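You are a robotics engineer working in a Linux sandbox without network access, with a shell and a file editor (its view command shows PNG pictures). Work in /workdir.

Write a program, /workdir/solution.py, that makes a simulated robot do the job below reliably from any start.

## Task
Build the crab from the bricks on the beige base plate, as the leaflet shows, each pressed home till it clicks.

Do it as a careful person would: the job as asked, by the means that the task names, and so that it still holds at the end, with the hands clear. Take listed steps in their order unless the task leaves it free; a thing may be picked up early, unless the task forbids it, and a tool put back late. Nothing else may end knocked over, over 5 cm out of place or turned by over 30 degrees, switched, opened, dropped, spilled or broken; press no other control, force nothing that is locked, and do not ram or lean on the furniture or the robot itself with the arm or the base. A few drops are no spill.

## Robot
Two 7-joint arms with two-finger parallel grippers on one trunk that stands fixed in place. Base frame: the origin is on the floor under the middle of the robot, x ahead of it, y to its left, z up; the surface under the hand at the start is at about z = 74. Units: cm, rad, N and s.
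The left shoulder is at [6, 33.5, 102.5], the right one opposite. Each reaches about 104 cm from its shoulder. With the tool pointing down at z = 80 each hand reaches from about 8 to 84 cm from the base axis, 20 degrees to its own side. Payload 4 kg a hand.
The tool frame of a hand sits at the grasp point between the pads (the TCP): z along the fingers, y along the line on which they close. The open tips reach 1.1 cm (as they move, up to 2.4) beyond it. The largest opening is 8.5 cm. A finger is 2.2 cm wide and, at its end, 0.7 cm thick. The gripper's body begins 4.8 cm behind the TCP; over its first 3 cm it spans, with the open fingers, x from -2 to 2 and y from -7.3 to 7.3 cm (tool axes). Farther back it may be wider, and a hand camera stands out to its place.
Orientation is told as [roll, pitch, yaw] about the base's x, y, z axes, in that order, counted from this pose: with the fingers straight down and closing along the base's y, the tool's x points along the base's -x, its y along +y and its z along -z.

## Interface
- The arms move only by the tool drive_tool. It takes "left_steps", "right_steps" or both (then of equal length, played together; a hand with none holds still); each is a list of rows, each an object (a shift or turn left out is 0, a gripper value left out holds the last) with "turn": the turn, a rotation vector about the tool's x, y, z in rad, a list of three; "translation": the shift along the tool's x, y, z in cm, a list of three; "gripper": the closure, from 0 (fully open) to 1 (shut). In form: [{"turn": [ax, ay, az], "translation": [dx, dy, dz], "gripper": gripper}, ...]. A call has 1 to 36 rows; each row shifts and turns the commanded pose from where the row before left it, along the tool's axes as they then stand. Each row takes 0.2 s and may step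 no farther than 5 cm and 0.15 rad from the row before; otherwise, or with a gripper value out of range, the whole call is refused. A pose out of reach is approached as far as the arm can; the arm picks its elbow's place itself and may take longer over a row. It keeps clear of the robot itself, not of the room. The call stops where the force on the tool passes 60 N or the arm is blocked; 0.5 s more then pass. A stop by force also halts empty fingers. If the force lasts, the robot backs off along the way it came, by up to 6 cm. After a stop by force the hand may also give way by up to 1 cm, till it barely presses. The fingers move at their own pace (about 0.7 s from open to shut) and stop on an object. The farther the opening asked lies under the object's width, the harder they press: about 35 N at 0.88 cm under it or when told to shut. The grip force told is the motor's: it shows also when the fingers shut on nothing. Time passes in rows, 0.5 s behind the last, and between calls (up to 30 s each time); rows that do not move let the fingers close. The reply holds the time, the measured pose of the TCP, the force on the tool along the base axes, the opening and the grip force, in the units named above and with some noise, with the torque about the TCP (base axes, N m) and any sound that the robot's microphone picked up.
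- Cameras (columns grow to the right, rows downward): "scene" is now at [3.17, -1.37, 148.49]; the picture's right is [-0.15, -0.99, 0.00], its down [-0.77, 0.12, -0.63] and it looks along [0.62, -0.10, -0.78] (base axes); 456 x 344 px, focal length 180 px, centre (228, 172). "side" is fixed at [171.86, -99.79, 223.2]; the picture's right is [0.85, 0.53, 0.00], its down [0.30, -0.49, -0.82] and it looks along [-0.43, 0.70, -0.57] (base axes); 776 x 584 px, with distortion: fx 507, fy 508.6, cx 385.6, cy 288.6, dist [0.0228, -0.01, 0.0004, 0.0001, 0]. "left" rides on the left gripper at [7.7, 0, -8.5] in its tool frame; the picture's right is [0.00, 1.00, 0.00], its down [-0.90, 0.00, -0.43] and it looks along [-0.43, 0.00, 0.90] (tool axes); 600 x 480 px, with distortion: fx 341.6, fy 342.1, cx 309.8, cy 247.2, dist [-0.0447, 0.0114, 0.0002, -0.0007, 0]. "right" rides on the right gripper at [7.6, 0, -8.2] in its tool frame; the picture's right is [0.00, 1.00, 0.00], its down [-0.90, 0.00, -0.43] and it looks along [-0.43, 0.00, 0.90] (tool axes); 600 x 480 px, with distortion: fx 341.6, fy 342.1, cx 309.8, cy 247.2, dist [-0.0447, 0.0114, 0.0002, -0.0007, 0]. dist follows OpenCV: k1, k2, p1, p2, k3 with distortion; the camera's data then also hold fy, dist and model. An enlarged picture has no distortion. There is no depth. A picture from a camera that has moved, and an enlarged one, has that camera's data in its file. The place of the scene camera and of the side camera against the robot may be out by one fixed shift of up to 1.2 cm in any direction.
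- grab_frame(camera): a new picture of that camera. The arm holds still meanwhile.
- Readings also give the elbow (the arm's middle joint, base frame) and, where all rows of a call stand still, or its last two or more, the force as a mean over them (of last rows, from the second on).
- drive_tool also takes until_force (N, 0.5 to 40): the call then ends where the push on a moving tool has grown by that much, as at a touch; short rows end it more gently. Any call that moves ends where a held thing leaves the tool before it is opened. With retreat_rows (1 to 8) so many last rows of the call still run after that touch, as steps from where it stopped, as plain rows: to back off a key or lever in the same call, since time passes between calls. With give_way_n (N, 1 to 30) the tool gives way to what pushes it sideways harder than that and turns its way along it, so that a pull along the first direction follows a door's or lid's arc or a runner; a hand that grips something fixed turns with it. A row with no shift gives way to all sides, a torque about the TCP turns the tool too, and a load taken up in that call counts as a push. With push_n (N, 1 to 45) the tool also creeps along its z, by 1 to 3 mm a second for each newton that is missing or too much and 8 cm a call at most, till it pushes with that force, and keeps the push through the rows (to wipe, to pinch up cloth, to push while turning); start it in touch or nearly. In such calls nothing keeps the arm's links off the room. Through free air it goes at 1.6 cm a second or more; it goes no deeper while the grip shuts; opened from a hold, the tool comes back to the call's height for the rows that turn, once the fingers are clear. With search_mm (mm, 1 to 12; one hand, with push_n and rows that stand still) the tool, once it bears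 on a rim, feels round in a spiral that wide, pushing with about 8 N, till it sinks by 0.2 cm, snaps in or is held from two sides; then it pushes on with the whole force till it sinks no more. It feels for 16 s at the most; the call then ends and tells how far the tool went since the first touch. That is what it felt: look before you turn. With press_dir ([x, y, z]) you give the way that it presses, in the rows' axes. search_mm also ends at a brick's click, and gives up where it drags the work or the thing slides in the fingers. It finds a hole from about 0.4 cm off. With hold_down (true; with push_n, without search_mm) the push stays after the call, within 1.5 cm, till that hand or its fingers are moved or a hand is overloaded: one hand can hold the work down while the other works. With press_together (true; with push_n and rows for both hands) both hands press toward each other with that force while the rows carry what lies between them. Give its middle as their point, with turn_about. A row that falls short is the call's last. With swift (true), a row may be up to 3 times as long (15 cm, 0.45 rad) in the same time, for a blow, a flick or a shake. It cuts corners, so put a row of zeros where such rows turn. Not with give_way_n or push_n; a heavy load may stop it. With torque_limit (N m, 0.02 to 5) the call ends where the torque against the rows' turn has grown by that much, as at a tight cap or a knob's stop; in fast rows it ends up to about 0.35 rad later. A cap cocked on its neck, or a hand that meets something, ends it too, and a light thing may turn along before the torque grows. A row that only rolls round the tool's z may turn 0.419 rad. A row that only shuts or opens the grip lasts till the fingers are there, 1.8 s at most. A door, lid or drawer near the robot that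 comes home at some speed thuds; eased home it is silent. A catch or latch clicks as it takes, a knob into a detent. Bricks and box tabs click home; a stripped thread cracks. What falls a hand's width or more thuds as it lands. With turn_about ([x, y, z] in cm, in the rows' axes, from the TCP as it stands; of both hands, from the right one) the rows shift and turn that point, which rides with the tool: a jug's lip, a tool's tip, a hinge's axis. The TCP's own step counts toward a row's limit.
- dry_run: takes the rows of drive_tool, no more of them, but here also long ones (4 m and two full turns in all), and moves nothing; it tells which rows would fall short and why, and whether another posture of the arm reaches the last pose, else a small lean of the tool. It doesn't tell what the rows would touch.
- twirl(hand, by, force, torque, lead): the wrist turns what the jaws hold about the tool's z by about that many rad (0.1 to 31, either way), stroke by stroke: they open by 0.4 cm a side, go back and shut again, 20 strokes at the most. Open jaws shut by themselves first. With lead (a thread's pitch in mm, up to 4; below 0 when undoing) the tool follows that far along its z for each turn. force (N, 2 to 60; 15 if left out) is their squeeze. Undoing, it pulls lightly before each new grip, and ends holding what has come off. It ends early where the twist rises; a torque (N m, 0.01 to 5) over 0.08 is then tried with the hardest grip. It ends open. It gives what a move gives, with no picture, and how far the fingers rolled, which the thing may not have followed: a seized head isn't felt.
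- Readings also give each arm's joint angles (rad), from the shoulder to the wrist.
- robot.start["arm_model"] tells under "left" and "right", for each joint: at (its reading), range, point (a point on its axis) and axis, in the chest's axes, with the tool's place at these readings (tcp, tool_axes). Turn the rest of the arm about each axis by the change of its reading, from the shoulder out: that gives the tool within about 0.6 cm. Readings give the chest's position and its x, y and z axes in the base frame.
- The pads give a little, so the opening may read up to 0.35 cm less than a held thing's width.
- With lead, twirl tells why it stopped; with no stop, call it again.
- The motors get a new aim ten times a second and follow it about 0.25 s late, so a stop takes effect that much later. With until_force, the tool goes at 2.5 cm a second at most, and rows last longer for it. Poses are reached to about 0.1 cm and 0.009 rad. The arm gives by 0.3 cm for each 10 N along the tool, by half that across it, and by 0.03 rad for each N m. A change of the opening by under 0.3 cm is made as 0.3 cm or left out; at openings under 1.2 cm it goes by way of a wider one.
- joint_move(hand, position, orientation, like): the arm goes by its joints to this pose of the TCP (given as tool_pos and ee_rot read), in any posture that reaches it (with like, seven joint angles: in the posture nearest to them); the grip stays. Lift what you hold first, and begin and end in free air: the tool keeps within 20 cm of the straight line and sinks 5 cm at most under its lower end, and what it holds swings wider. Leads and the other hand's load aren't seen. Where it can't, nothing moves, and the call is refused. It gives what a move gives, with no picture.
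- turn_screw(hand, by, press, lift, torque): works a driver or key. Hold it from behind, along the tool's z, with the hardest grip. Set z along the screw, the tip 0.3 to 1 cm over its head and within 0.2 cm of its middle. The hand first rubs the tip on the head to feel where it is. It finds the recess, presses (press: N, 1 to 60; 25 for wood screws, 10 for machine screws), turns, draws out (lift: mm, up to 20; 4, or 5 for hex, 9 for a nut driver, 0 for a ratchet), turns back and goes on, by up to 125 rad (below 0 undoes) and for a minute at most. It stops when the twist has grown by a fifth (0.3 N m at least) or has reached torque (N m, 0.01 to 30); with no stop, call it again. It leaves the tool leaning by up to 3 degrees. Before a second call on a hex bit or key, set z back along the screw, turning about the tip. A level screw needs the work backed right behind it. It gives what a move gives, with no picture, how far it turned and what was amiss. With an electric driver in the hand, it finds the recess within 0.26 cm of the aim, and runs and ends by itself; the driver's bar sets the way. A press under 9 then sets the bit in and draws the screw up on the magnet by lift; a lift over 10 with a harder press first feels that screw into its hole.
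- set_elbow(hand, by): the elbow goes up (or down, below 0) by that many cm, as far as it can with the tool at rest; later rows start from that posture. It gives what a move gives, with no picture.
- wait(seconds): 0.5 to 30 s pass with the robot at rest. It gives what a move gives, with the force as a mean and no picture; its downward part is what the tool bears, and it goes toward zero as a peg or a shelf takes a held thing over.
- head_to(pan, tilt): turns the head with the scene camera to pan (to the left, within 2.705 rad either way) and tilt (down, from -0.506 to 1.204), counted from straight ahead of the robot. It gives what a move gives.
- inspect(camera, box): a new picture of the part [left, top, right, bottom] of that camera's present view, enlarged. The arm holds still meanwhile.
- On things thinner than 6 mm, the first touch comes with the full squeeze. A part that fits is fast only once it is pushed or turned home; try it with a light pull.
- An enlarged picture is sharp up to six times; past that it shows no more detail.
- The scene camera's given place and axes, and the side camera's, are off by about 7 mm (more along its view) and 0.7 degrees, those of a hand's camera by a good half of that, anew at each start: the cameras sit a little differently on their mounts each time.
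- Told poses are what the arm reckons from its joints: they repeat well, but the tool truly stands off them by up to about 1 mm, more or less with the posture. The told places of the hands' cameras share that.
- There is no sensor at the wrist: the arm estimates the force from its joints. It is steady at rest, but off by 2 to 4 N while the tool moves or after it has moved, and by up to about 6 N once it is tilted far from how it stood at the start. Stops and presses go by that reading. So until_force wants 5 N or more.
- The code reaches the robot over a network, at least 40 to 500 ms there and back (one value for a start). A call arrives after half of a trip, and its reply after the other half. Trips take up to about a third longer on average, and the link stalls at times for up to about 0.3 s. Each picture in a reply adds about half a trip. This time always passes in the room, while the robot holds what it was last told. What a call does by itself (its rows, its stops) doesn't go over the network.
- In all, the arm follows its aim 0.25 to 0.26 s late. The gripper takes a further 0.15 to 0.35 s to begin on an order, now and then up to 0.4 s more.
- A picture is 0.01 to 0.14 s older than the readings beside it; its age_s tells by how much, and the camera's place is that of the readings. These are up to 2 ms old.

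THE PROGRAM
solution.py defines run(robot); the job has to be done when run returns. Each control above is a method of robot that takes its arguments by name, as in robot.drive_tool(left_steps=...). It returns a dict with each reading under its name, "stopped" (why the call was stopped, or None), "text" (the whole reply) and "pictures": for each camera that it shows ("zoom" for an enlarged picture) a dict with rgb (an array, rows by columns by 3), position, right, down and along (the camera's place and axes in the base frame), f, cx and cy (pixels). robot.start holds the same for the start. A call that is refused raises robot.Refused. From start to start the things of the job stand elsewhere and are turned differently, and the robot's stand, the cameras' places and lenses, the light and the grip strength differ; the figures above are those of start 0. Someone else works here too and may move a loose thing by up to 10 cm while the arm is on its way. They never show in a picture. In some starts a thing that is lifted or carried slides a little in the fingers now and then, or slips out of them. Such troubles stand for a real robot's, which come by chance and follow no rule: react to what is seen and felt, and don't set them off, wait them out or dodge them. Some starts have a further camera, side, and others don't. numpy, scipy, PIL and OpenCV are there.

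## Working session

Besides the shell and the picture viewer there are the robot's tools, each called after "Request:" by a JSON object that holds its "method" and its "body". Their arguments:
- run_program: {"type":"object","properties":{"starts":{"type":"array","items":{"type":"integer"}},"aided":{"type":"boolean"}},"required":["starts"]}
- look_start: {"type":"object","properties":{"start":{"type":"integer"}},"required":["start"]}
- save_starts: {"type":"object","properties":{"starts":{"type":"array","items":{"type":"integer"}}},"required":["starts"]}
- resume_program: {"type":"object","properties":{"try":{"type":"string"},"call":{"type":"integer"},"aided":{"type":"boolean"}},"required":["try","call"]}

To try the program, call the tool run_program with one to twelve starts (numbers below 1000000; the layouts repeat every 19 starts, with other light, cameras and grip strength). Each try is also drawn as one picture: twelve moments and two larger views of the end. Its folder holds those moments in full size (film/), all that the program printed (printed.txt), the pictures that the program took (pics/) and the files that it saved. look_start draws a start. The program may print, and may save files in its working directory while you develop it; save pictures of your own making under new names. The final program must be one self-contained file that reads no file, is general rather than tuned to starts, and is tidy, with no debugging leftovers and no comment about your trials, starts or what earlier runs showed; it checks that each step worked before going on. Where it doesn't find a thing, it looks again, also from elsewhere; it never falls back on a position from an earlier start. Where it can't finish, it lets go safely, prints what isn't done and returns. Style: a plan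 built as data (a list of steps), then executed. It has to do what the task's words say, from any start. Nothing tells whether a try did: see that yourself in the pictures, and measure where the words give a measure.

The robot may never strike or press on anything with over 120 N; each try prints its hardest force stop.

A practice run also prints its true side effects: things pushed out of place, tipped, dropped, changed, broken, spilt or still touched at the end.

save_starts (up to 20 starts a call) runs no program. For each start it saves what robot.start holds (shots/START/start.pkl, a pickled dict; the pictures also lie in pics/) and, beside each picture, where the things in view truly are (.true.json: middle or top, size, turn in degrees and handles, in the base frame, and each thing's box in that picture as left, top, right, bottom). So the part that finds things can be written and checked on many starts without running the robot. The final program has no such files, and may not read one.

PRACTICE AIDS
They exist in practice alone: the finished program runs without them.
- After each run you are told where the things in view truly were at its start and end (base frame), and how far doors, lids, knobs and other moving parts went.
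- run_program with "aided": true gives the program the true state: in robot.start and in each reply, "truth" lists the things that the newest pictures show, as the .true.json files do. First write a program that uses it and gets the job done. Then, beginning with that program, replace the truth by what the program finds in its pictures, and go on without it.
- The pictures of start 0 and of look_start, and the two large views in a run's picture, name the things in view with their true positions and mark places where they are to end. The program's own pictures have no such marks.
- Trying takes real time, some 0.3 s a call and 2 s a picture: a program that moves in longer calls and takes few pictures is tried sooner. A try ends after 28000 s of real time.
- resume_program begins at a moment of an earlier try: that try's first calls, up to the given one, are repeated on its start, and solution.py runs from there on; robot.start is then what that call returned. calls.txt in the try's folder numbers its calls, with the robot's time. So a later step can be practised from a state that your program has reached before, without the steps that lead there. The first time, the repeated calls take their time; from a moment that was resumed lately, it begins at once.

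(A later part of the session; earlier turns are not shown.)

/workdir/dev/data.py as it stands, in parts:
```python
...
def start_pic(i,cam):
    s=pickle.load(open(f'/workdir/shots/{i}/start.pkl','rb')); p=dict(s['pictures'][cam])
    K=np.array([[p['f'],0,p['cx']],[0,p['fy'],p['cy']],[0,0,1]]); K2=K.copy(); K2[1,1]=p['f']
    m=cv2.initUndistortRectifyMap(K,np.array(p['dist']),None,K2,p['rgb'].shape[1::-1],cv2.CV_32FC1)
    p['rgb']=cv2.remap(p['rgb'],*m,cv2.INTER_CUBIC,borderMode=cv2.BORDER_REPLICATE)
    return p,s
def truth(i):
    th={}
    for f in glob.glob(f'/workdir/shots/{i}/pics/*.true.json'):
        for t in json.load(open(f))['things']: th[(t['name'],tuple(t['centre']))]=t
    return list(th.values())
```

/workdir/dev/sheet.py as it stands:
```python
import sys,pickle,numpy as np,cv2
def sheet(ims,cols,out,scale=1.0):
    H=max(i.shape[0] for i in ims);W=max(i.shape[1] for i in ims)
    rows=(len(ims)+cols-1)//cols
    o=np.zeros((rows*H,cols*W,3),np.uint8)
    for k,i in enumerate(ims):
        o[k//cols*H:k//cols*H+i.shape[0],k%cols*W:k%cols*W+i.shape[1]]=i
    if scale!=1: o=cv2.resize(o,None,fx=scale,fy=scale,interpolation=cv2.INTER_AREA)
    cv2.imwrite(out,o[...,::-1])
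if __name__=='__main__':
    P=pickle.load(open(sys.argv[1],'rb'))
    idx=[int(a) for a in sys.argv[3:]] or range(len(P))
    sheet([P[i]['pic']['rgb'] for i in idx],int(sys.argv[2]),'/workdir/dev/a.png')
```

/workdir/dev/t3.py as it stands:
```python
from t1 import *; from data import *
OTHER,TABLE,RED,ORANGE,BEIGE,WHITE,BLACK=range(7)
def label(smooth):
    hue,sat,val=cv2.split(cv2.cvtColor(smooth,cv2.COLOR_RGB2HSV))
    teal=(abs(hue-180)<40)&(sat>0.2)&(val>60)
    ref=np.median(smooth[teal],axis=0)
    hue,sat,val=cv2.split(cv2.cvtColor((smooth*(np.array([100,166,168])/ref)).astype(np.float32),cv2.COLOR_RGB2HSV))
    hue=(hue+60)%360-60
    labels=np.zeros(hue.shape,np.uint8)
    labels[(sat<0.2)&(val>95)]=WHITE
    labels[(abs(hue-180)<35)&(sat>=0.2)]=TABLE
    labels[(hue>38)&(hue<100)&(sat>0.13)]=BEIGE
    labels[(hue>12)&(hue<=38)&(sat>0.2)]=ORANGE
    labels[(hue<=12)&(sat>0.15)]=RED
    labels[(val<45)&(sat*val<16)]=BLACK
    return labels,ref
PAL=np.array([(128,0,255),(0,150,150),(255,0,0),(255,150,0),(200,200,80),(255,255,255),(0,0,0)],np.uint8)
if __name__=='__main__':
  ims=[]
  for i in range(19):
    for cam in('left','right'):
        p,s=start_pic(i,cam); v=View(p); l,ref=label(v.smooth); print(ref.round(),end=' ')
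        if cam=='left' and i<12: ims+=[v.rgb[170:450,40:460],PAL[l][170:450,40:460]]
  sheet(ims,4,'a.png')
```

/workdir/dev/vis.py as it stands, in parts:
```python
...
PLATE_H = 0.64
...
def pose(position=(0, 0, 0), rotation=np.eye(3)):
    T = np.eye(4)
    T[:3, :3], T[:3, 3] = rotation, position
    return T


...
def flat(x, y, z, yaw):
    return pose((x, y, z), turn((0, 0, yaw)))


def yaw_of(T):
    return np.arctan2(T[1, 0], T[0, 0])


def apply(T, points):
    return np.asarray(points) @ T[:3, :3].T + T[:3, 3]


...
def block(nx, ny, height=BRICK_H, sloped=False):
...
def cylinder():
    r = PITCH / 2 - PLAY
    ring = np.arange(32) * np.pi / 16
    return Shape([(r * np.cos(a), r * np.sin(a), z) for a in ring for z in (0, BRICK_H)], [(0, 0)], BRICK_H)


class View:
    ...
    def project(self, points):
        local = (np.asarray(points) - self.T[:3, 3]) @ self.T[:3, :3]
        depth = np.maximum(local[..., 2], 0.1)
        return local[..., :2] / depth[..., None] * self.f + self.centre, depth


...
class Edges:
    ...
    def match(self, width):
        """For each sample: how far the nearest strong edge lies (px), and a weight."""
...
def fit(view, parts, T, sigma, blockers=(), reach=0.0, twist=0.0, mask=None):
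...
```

View /workdir/dev/a.png

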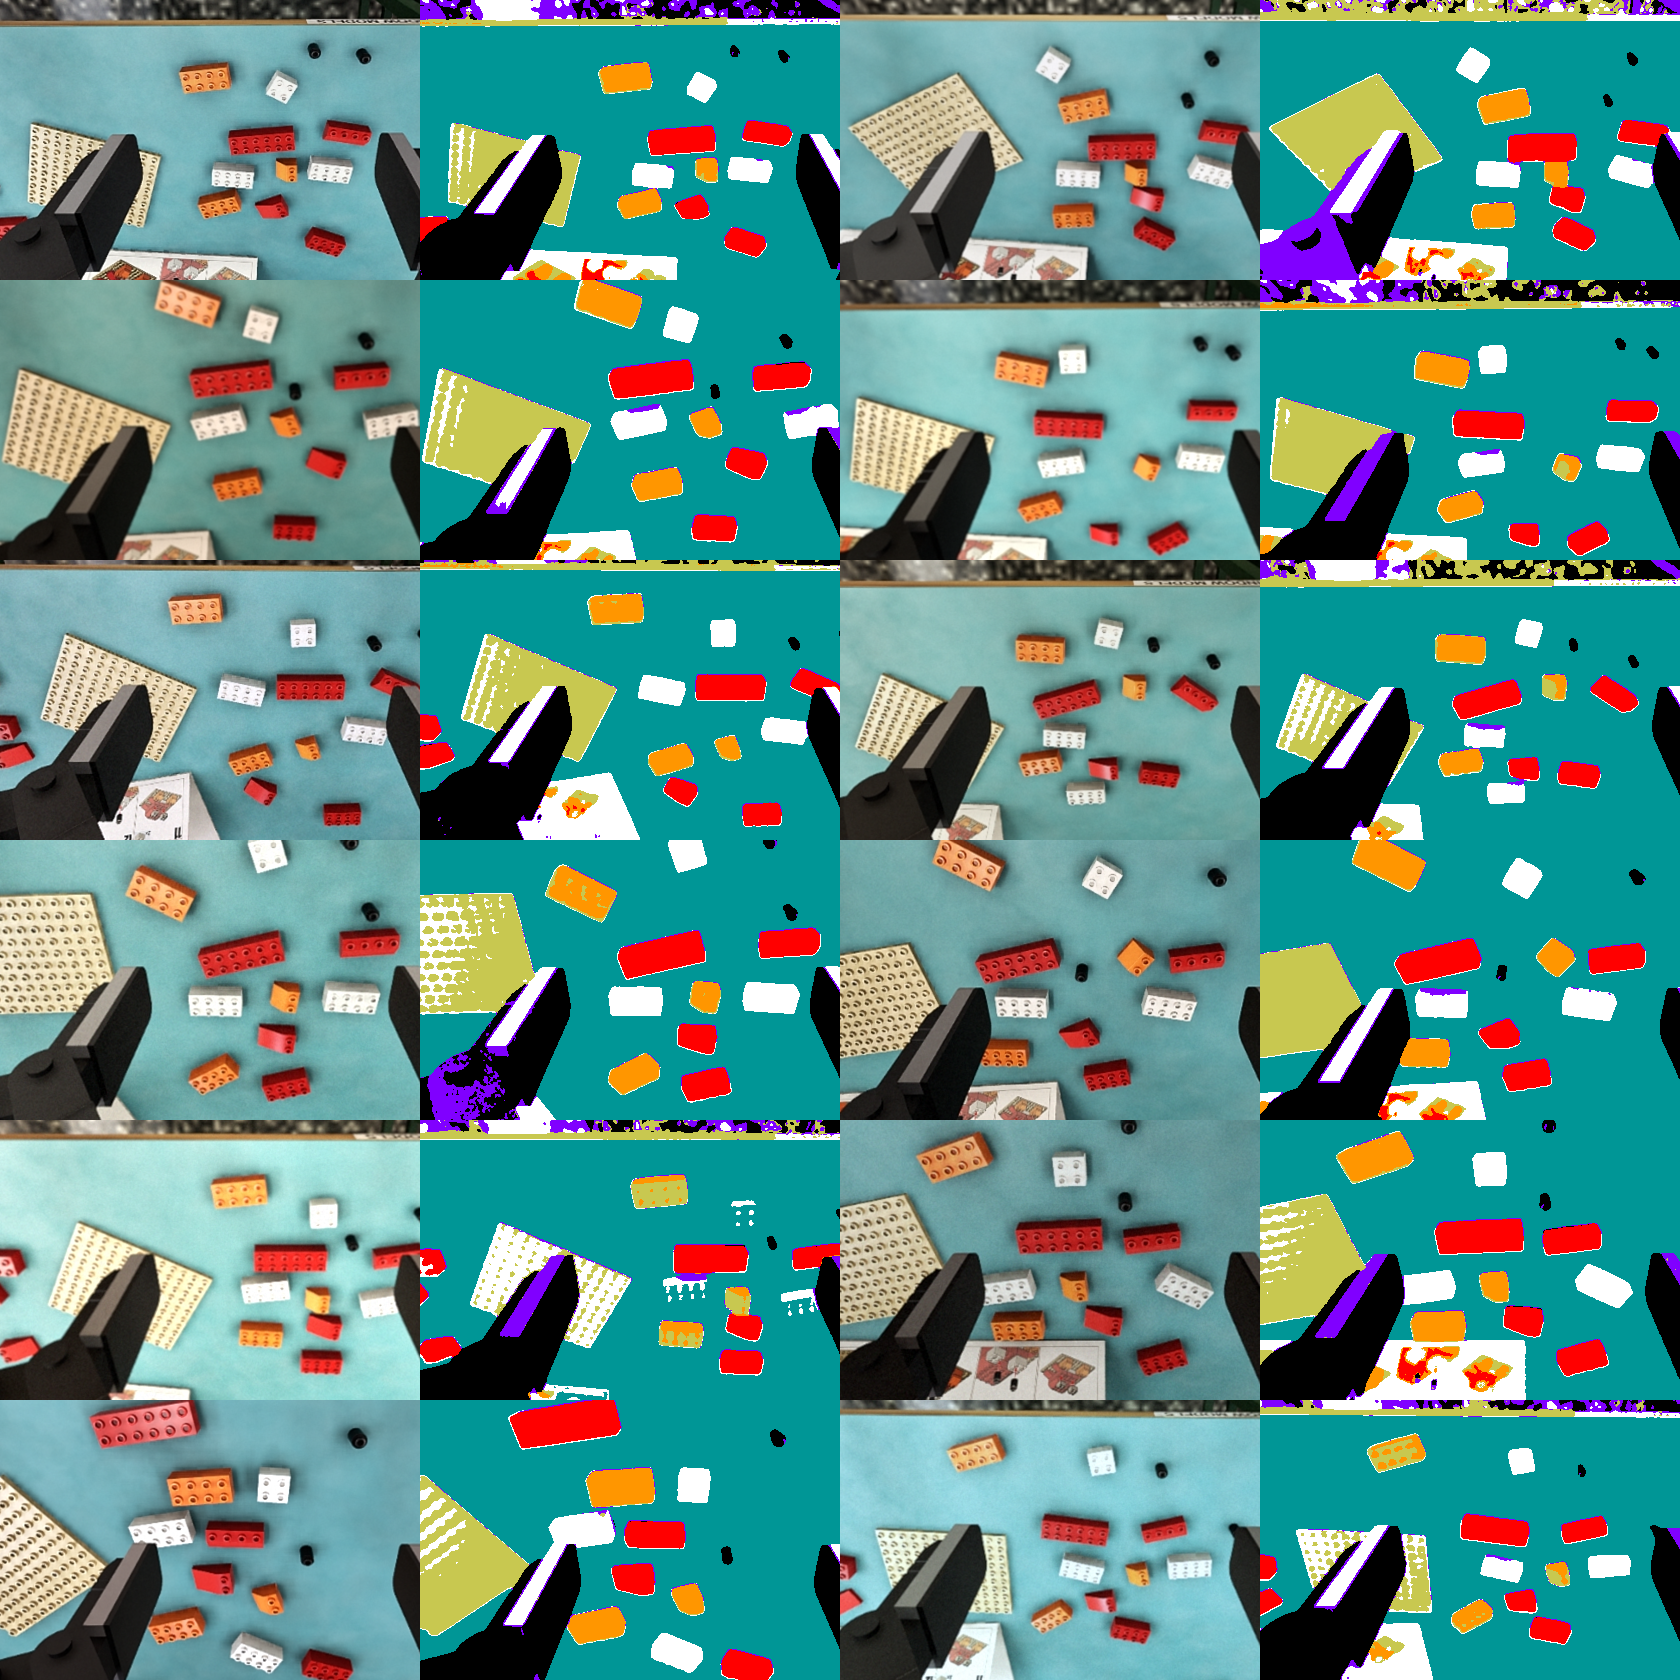

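```bash
cd /workdir/dev && cat > det.py <<'E'
from vis import *
from collections import namedtuple

OTHER, TABLE, RED, ORANGE, BEIGE, WHITE, BLACK, UNSEEN = range(8)
# How well each pixel label (columns, in the order above) suits a thing of a given colour.
SUITS = {RED: (0.3, -1.5, 1, 0, -0.5, 0, -0.3, 0),
         ORANGE: (0.3, -1.5, 0, 1, 0.7, 0, -0.5, 0),
         BEIGE: (0.3, -1.5, 0, 0.3, 1, 0.6, 0, 0),
         WHITE: (0.5, -1, 0, -0.3, 0.3, 1, -0.3, 0),
         BLACK: (0.5, -0.4, -0.5, -0.5, -0.5, -0.2, 1, 0)}
Kind = namedtuple('Kind', 'name colour shape period')
PLATE = Kind('beige base plate', BEIGE, block(12, 10, PLATE_H), np.pi)
WHITE_2X4 = Kind('white 2x4 brick', WHITE, block(4, 2), np.pi)
WHITE_2X2 = Kind('white 2x2 brick', WHITE, block(2, 2), np.pi / 2)
ORANGE_2X4 = Kind('orange 2x4 brick', ORANGE, block(4, 2), np.pi)
ORANGE_SLOPE = Kind('orange 2x2 sloped brick', ORANGE, block(2, 2, sloped=True), 2 * np.pi)
RED_2X4 = Kind('red 2x4 brick', RED, block(4, 2), np.pi)
RED_2X6 = Kind('red 2x6 brick', RED, block(6, 2), np.pi)
RED_LONG_SLOPE = Kind('red 2x3 sloped brick', RED, block(3, 2, sloped=True), 2 * np.pi)
RED_WIDE_SLOPE = Kind('red 2x4 sloped brick', RED, block(2, 4, sloped=True), 2 * np.pi)
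BLACK_ROUND = Kind('black round brick', BLACK, cylinder(), 0.01)
KINDS = [WHITE_2X4, WHITE_2X2, ORANGE_2X4, ORANGE_SLOPE, RED_2X4, RED_2X6, RED_LONG_SLOPE, RED_WIDE_SLOPE, BLACK_ROUND]
CELL = 0.125


def label(smooth):
    hue, sat, val = cv2.split(cv2.cvtColor(smooth, cv2.COLOR_RGB2HSV))
    hue = (hue + 60) % 360 - 60
    teal = (abs(hue - 180) < 35) & (sat > 0.15) & (val > 60)
    table_sat, table_val = (np.median(sat[teal]), np.median(val[teal])) if teal.sum() > 500 else (0.35, 170)
    labels = np.zeros(hue.shape, np.uint8)
    labels[(sat < 0.25) & (val > 0.55 * table_val)] = WHITE
    labels[(abs(hue - 180) < 32) & (sat > 0.55 * table_sat)] = TABLE
    labels[(hue > 38) & (hue < 100) & (sat > 0.15)] = BEIGE
    labels[(hue > 12) & (hue <= 38) & (sat > 0.25)] = ORANGE
    labels[(hue <= 12) & (sat > 0.2)] = RED
    labels[(val < 0.3 * table_val) & (sat * val < 0.1 * table_val)] = BLACK
    return labels


def tip_length(width):
    return np.sqrt(5.715 ** 2 - (width / 2 - 0.55) ** 2) - 3.32


def finger_hulls(width):
    tip, h = tip_length(width), width / 2
    hulls = []
    for side in (1, -1):
        hulls.append([(x, side * y, z) for x in (-1.25, 1.25) for y, z in
                      ((h - 0.15, tip + 0.15), (h + 0.9, tip + 0.15), (h + 1.7, tip - 1.0), (h + 2.2, tip - 3.9), (h - 0.15, tip - 3.9))])
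        hulls.append([(x, side * y, z) for x in (-2.1, 2.1) for y, z in
                      ((h + 0.2, tip - 3.6), (h + 2.4, tip - 3.6), (7.6, -5.5), (7.6, -8), (0.8, -8), (min(h, 1.2), -5.2))])
    hulls.append([(x, y, z) for x in (-3.0, 3.0) for y in (-4, 4) for z in (-5.0, -8)])
    return hulls


def outline(points, shape):
    mask = np.zeros(shape, np.uint8)
    hull = cv2.convexHull(np.clip(points, -1e4, 1e4).astype(np.float32))
    cv2.fillConvexPoly(mask, np.rint(hull * 16).astype(np.int32), 1, shift=4)
    return mask > 0


def cast(view, points, z):
    """Where the lines of sight through these points meet the level z."""
    eye = view.T[:3, 3]
    return eye[:2] + (points[:, :2] - eye[:2]) * ((eye[2] - z) / (eye[2] - points[:, 2]))[:, None]


def rectified(view, low, size, z, cell=CELL):
    ys, xs = np.mgrid[:size[1], :size[0]]
    uv, _ = view.project(np.dstack([low[0] + xs * cell, low[1] + ys * cell, np.full(xs.shape, z)]))
    return cv2.remap(view.labels, np.clip(uv, -9, 9999).astype(np.float32), None, cv2.INTER_NEAREST, borderValue=UNSEEN)


def hull_points(kind, T):
    return apply(T, np.r_[kind.shape.corners, kind.shape.studs])


def best_placings(view, grid, low, level, kind, z, where, count):
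    score = np.array(SUITS[kind.colour], np.float32)[grid]
    radius = np.linalg.norm(kind.shape.corners[:, :2], axis=1).max()
    yaws = np.linspace(0, kind.period, max(1, int(kind.period * radius / 0.45)), endpoint=False)
    found = []
    for yaw in yaws:
        spots = (cast(view, hull_points(kind, flat(*where, z, yaw)), level) - where) / CELL
        corner = np.floor(spots.min(0))
        stamp = outline(spots - corner, tuple(np.ceil(spots.max(0) - corner)[::-1].astype(int) + 1))
        if stamp.shape[0] <= score.shape[0] and stamp.shape[1] <= score.shape[1]:
            _, value, _, at = cv2.minMaxLoc(cv2.matchTemplate(score, stamp.astype(np.float32), cv2.TM_CCORR))
            found.append((value, flat(*(low + (at - corner) * CELL), z, yaw)))
    found.sort(key=lambda item: -item[0])
    chosen = []
    for _, T in found:
        if len(chosen) < count and all(abs(wrap(yaw_of(T) - yaw_of(U), kind.period)) > 0.8 for U in chosen):
            chosen.append(T)
    return chosen


def wrap(angle, period=2 * np.pi):
    return (angle + period / 2) % period - period / 2


def judge(view, kind, T):
    T, _, edges = fit(view, [(kind.shape, np.eye(4))], T, (1, 1, 0.1, 0.005, 0.005, 0.3 if kind.period > 1 else 0),
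                      reach=0.35, twist=0.15 if kind.period > 1 else 0, mask=view.hand)
    inside = outline(view.project(hull_points(kind, T))[0], view.labels.shape)
    return T, edges, inside


def detect(view, z, debug=None):
    low, size, level = np.array([35.0, -75.0]), (600, 1100), z + 1.0
    grid = rectified(view, low, size, level)
    found = []
    for colour in (RED, ORANGE, WHITE, BLACK):
        blobs = cv2.morphologyEx((grid == colour).astype(np.uint8), cv2.MORPH_OPEN, np.ones((3, 3)))
        count, index, stats, centres = cv2.connectedComponentsWithStats(blobs)
        for i in range(1, count):
            x, y, w, h, area = stats[i]
            if not (0.8 if colour == BLACK else 4) < area * CELL ** 2 < 150:
                continue
            x0, y0 = max(x - 30, 0), max(y - 30, 0)
            window = np.s_[y0:y + h + 30, x0:x + w + 30]
            blob = index[window] == i
            near = cv2.dilate(blob.astype(np.uint8), np.ones((9, 9))) > 0
            if (grid[window][near & ~blob] == TABLE).mean() < 0.2:
                continue
            part = np.where(near | (grid[window] == UNSEEN) | (grid[window]==TABLE), grid[window], TABLE if colour!=BLACK else TABLE)
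            rows = []
            for kind in [k for k in KINDS if k.colour == colour]:
                for T in best_placings(view, part, low + np.array([x0, y0]) * CELL, level, kind, z, low + centres[i] * CELL, 1 if kind.period < 4 else 3):
                    T, edges, inside = judge(view, kind, T)
                    if edges.count < 20: continue
                    stamp = outline((cast(view, hull_points(kind, T), level) - low) / CELL - (x0, y0), blob.shape)
                    s = np.array(SUITS[colour])[part]
                    _, weight = edges.match(0.04)
                    rows.append(dict(kind=kind, T=T, fill=s[stamp].mean(), cover=(stamp & blob).sum() / blob.sum(), unseen=(part[stamp] == UNSEEN).mean(),
                                     body=weight[~edges.rims].mean(), rims=weight[edges.rims].mean() if edges.rims.any() else 0, ev=(weight-0.4).sum(),sil=s[stamp].sum()*CELL**2))
            found.append(rows)
    return found
E
cat > t4.py <<'E'
from t1 import *; from data import *; from det import *
from t3 import PAL
PAL=np.r_[PAL,[[90,90,90]]].astype(np.uint8)
R0=np.diag([-1.,1.,-1.])
NAMES={'white two-by-four brick':WHITE_2X4,'red two-by-three sloped brick':RED_LONG_SLOPE,'orange two-by-four brick':ORANGE_2X4,'orange two-by-two sloped brick':ORANGE_SLOPE,'red two-by-six brick':RED_2X6,'red two-by-four brick':RED_2X4,'red two-by-four sloped brick':RED_WIDE_SLOPE}
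def mk(p,pos,rot,w):
    v=View(p); v.labels=label(v.smooth)
    tool=pose(pos,Rotation.from_euler('xyz',rot).as_matrix()@R0)
    v.hand=np.any([outline(v.project(apply(tool,h))[0],v.labels.shape) for h in finger_hulls(w)],axis=0)
    v.hand=cv2.dilate(v.hand.astype(np.uint8),np.ones((31,31)))>0
    v.labels[v.hand]=UNSEEN
    return v
def sv(i,cam):
    p,s=start_pic(i,cam); return mk(p,s[cam+'_tool_pos'],s[cam+'_ee_rot'],8.5)
if __name__=='__main__':
  for i,cam in ((1,'left'),(8,'left'),(0,'right')):
    v=sv(i,cam); t=time.time(); F=detect(v,74); print('==',i,cam,round(time.time()-t,1))
    tr=truth(i)
    for rows in F:
        if not rows: continue
        rows.sort(key=lambda r:-r['ev'])
        b=min(tr,key=lambda t:np.linalg.norm(np.array(t['centre'][:2])-rows[0]['T'][:2,3]))
        d=np.linalg.norm(np.array(b['centre'][:2])-rows[0]['T'][:2,3])
        print(b['name'] if d<1.5 else '??',b['yaw'],round(d,1))
        for r in rows[:2]: print('    ',r['kind'].name,int(np.degrees(yaw_of(r['T']))),' '.join('%s %.2f'%(k,r[k]) for k in('fill','cover','unseen','body','rims','ev','sil')))
E
python3 t4.py
```

```text
== 1 left 1.3
?? -86.0 3.0
     red 2x3 sloped brick -84 fill 0.58 cover 1.00 unseen 0.38 body 0.62 rims 0.50 ev 22.32 sil 12.78
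     red 2x4 brick 95 fill 0.34 cover 1.00 unseen 0.64 body 0.65 rims 0.49 ev 21.74 sil 12.77
?? -89.0 4.1
     red 2x4 brick 5 fill 0.16 cover 0.99 unseen 0.75 body 0.72 rims 0.00 ev 16.50 sil 6.11
     red 2x3 sloped brick -86 fill 0.38 cover 1.00 unseen 0.60 body 0.70 rims 0.00 ev 16.11 sil 7.99
red two-by-six brick -88.0 0.2
     red 2x6 brick 91 fill 0.98 cover 0.94 unseen 0.00 body 0.74 rims 0.51 ev 126.69 sil 45.39
     red 2x4 brick 91 fill 0.99 cover 0.64 unseen 0.00 body 0.60 rims 0.35 ev 24.15 sil 31.07
red two-by-three sloped brick -98.0 0.2
     red 2x3 sloped brick -96 fill 0.93 cover 0.99 unseen 0.00 body 0.72 rims 0.47 ev 68.54 sil 22.55
     red 2x3 sloped brick 53 fill 0.83 cover 0.84 unseen 0.00 body 0.49 rims 0.29 ev 11.05 sil 17.99
red two-by-four brick 57.0 0.3
     red 2x4 brick 55 fill 0.78 cover 1.00 unseen 0.17 body 0.65 rims 0.48 ev 58.73 sil 29.03
     red 2x6 brick 56 fill 0.43 cover 0.99 unseen 0.35 body 0.60 rims 0.45 ev 47.14 sil 23.03
red two-by-four sloped brick -9.0 0.8
     red 2x3 sloped brick -97 fill 0.29 cover 1.00 unseen 0.66 body 0.57 rims 0.00 ev 14.04 sil 6.84
     red 2x3 sloped brick 75 fill 0.26 cover 0.97 unseen 0.57 body 0.45 rims 0.38 ev 4.06 sil 5.24
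orange two-by-two sloped brick 94.0 0.6
     orange 2x2 sloped brick -86 fill 0.45 cover 1.00 unseen 0.51 body 0.66 rims 0.00 ev 12.29 sil 6.27
     orange 2x2 sloped brick -177 fill 0.34 cover 1.00 unseen 0.63 body 0.63 rims 0.00 ev 11.89 sil 6.34
orange two-by-four brick -86.0 0.4
     orange 2x4 brick 93 fill 0.97 cover 0.99 unseen 0.00 body 0.70 rims 0.52 ev 98.41 sil 35.03
     orange 2x2 sloped brick 119 fill 0.92 cover 0.52 unseen 0.00 body 0.44 rims 0.40 ev 6.03 sil 17.76
orange two-by-four brick 103.0 0.2
     orange 2x4 brick 102 fill 0.96 cover 1.00 unseen 0.00 body 0.69 rims 0.47 ev 85.02 sil 28.32
     orange 2x2 sloped brick 97 fill 0.98 cover 0.50 unseen 0.00 body 0.48 rims 0.48 ev 18.18 sil 14.08
orange two-by-two sloped brick -90.0 0.2
     orange 2x2 sloped brick -90 fill 0.90 cover 0.95 unseen 0.00 body 0.64 rims 0.48 ev 45.95 sil 14.23
     orange 2x2 sloped brick 179 fill 0.74 cover 0.92 unseen 0.00 body 0.49 rims 0.34 ev 10.52 sil 12.62
?? 103.0 7.3
     white 2x2 brick 56 fill 0.97 cover 0.96 unseen 0.00 body 0.78 rims 0.38 ev 59.30 sil 13.70
     white 2x4 brick 146 fill 0.12 cover 0.97 unseen 0.00 body 0.37 rims 0.33 ev -24.61 sil 3.00
white two-by-four brick -94.0 0.3
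     white 2x4 brick 85 fill 0.97 cover 0.98 unseen 0.00 body 0.78 rims 0.48 ev 94.12 sil 31.80
     white 2x2 brick 28 fill 0.92 cover 0.54 unseen 0.00 body 0.43 rims 0.32 ev -5.94 sil 17.02
?? -9.0 18.3
     white 2x2 brick 45 fill -0.13 cover 0.23 unseen 0.00 body 0.29 rims 0.30 ev -27.08 sil -1.76
     white 2x4 brick 67 fill -0.24 cover 0.39 unseen 0.00 body 0.28 rims 0.26 ev -62.94 sil -5.96
?? 71.0 1.6
     white 2x2 brick 69 fill 0.66 cover 0.98 unseen 0.31 body 0.72 rims 0.46 ev 40.04 sil 12.34
     white 2x4 brick 97 fill 0.30 cover 0.96 unseen 0.56 body 0.36 rims 0.43 ev -2.47 sil 10.11
?? -9.0 8.1
     black round brick 0 fill 0.28 cover 1.00 unseen 0.00 body 0.66 rims 0.53 ev 22.80 sil 1.18
?? -9.0 12.2
     black round brick 0 fill 0.33 cover 1.00 unseen 0.00 body 0.65 rims 0.46 ev 20.01 sil 1.27
== 8 left 1.1
?? -73.0 2.4
     red 2x4 sloped brick 17 fill 0.21 cover 1.00 unseen 0.76 body 0.77 rims 0.00 ev 26.70 sil 6.09
     red 2x4 brick 107 fill 0.18 cover 1.00 unseen 0.80 body 0.76 rims 0.00 ev 26.54 sil 6.11
red two-by-six brick -91.0 0.7
     red 2x6 brick 88 fill 0.71 cover 1.00 unseen 0.22 body 0.66 rims 0.54 ev 89.75 sil 36.70
     red 2x4 brick 89 fill 0.91 cover 0.91 unseen 0.00 body 0.61 rims 0.55 ev 85.26 sil 33.25
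red two-by-six brick -90.0 0.3
     red 2x6 brick 90 fill 0.89 cover 0.98 unseen 0.00 body 0.67 rims 0.48 ev 98.88 sil 40.80
     red 2x4 brick 90 fill 0.92 cover 0.66 unseen 0.00 body 0.65 rims 0.46 ev 64.11 sil 27.95
red two-by-four brick 87.0 0.7
     red 2x4 sloped brick -2 fill 0.55 cover 1.00 unseen 0.38 body 0.60 rims 0.00 ev 26.13 sil 14.90
     red 2x4 brick 87 fill 0.39 cover 1.00 unseen 0.56 body 0.60 rims 0.00 ev 25.71 sil 14.90
red two-by-three sloped brick -97.0 0.6
     red 2x3 sloped brick -94 fill 0.89 cover 0.98 unseen 0.00 body 0.64 rims 0.49 ev 52.11 sil 21.93
     red 2x3 sloped brick 54 fill 0.83 cover 0.83 unseen 0.00 body 0.42 rims 0.20 ev -8.49 sil 17.56
?? 48.0 14.8
     orange 2x2 sloped brick 8 fill 0.02 cover 0.03 unseen 0.83 body 0.41 rims 0.00 ev 0.29 sil 0.37
     orange 2x2 sloped brick 107 fill 0.03 cover 0.03 unseen 0.84 body 0.40 rims 0.00 ev 0.12 sil 0.53
orange two-by-four brick 96.0 0.4
     orange 2x4 brick 96 fill 0.72 cover 0.99 unseen 0.00 body 0.73 rims 0.43 ev 82.11 sil 19.91
     orange 2x2 sloped brick -84 fill 0.92 cover 0.55 unseen 0.00 body 0.50 rims 0.45 ev 22.21 sil 11.77
orange two-by-four brick -95.0 0.7
     orange 2x4 brick 85 fill 0.93 cover 0.99 unseen 0.00 body 0.72 rims 0.50 ev 86.38 sil 32.58
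     orange 2x2 sloped brick 173 fill 0.97 cover 0.54 unseen 0.00 body 0.42 rims 0.41 ev 3.73 sil 17.26
orange two-by-two sloped brick -90.0 0.4
     orange 2x2 sloped brick -91 fill 0.37 cover 0.92 unseen 0.00 body 0.68 rims 0.45 ev 49.89 sil 6.10
     orange 2x2 sloped brick -176 fill 0.26 cover 0.88 unseen 0.00 body 0.41 rims 0.53 ev 10.30 sil 4.54
?? 10.0 22.0
     orange 2x4 brick 0 fill -0.00 cover 0.28 unseen 0.83 body 0.75 rims 0.00 ev 12.40 sil -0.12
     orange 2x2 sloped brick 89 fill 0.04 cover 0.22 unseen 0.72 body 0.79 rims 0.00 ev 10.92 sil 0.55
white two-by-four brick -83.0 0.5
     white 2x4 brick 97 fill 0.77 cover 0.99 unseen 0.00 body 0.64 rims 0.32 ev 34.34 sil 25.13
     white 2x2 brick 60 fill 0.81 cover 0.55 unseen 0.00 body 0.37 rims 0.23 ev -26.48 sil 14.52
?? -90.0 8.1
     white 2x2 brick 4 fill 0.90 cover 0.98 unseen 0.00 body 0.65 rims 0.22 ev 17.08 sil 13.45
     white 2x4 brick 6 fill 0.10 cover 0.98 unseen 0.00 body 0.36 rims 0.29 ev -37.63 sil 2.50
?? 10.0 7.0
     black round brick 0 fill 0.36 cover 1.00 unseen 0.00 body 0.58 rims 0.53 ev 17.22 sil 1.58
?? 10.0 7.3
     black round brick 0 fill 0.34 cover 1.00 unseen 0.00 body 0.54 rims 0.46 ev 11.82 sil 1.54
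== 0 right 1.3
red two-by-three sloped brick -77.0 0.8
     red 2x3 sloped brick -76 fill 0.90 cover 0.99 unseen 0.00 body 0.69 rims 0.51 ev 66.68 sil 16.61
     red 2x3 sloped brick 98 fill 0.48 cover 0.99 unseen 0.00 body 0.40 rims 0.26 ev -9.62 sil 10.77
?? 73.0 8.2
     red 2x4 sloped brick -1 fill 0.90 cover 0.99 unseen 0.00 body 0.66 rims 0.48 ev 78.06 sil 21.14
     red 2x3 sloped brick -85 fill 0.69 cover 0.70 unseen 0.00 body 0.49 rims 0.30 ev 11.03 sil 12.40
red two-by-six brick -84.0 0.5
     red 2x6 brick 96 fill 0.74 cover 1.00 unseen 0.19 body 0.59 rims 0.51 ev 75.91 sil 33.40
     red 2x4 brick 95 fill 0.95 cover 0.87 unseen 0.00 body 0.48 rims 0.44 ev 27.97 sil 29.24
red two-by-six brick -86.0 0.9
     red 2x6 brick 93 fill 0.86 cover 1.00 unseen 0.00 body 0.54 rims 0.53 ev 88.70 sil 44.90
     red 2x4 sloped brick -175 fill 0.89 cover 0.70 unseen 0.00 body 0.45 rims 0.53 ev 28.53 sil 31.55
red two-by-three sloped brick 60.0 0.6
     red 2x3 sloped brick 58 fill 0.91 cover 0.98 unseen 0.00 body 0.60 rims 0.47 ev 46.21 sil 19.32
     red 2x3 sloped brick -63 fill 0.69 cover 0.87 unseen 0.00 body 0.35 rims 0.23 ev -20.92 sil 14.17
red two-by-six brick -85.0 0.7
     red 2x6 brick 93 fill 0.57 cover 1.00 unseen 0.38 body 0.61 rims 0.50 ev 55.88 sil 28.25
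     red 2x4 brick 93 fill 0.81 cover 1.00 unseen 0.13 body 0.62 rims 0.48 ev 53.48 sil 28.38
orange two-by-two sloped brick 73.0 0.3
     orange 2x2 sloped brick 71 fill 0.93 cover 1.00 unseen 0.00 body 0.73 rims 0.46 ev 59.15 sil 12.10
     orange 2x2 sloped brick 163 fill 0.86 cover 1.00 unseen 0.00 body 0.55 rims 0.37 ev 23.71 sil 11.66
?? 73.0 16.8
     orange 2x2 sloped brick 54 fill -0.68 cover 0.22 unseen 0.00 body 0.35 rims 0.38 ev -9.53 sil -7.34
     orange 2x2 sloped brick -116 fill -0.71 cover 0.25 unseen 0.00 body 0.35 rims 0.18 ev -20.52 sil -8.62
?? 96.0 9.4
     orange 2x2 sloped brick 48 fill -0.15 cover 0.00 unseen 0.90 body 0.49 rims 0.00 ev 1.84 sil -1.99
     orange 2x4 brick 0 fill -0.38 cover 0.04 unseen 0.69 body 0.21 rims 0.00 ev -12.55 sil -11.54
orange two-by-four brick 96.0 0.7
     orange 2x4 brick 95 fill 0.90 cover 1.00 unseen 0.00 body 0.68 rims 0.48 ev 82.31 sil 27.68
     orange 2x2 sloped brick -173 fill 0.97 cover 0.59 unseen 0.00 body 0.48 rims 0.51 ev 20.76 sil 16.31
orange two-by-two sloped brick -89.0 0.8
     orange 2x2 sloped brick -88 fill 0.38 cover 0.98 unseen 0.62 body 0.67 rims 0.00 ev 17.47 sil 7.86
     orange 2x2 sloped brick 89 fill 0.48 cover 1.00 unseen 0.41 body 0.53 rims 0.00 ev 8.02 sil 7.76
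?? -109.0 17.8
     white 2x4 brick 86 fill 0.71 cover 0.32 unseen 0.21 body 0.45 rims 0.23 ev -13.99 sil 27.50
     white 2x2 brick 42 fill 0.82 cover 0.20 unseen 0.17 body 0.25 rims 0.17 ev -34.52 sil 17.84
white two-by-four brick -96.0 0.8
     white 2x4 brick 83 fill 0.35 cover 1.00 unseen 0.61 body 0.63 rims 0.51 ev 31.85 sil 12.41
     white 2x2 brick -7 fill 0.55 cover 0.94 unseen 0.38 body 0.54 rims 0.53 ev 25.31 sil 11.56
```

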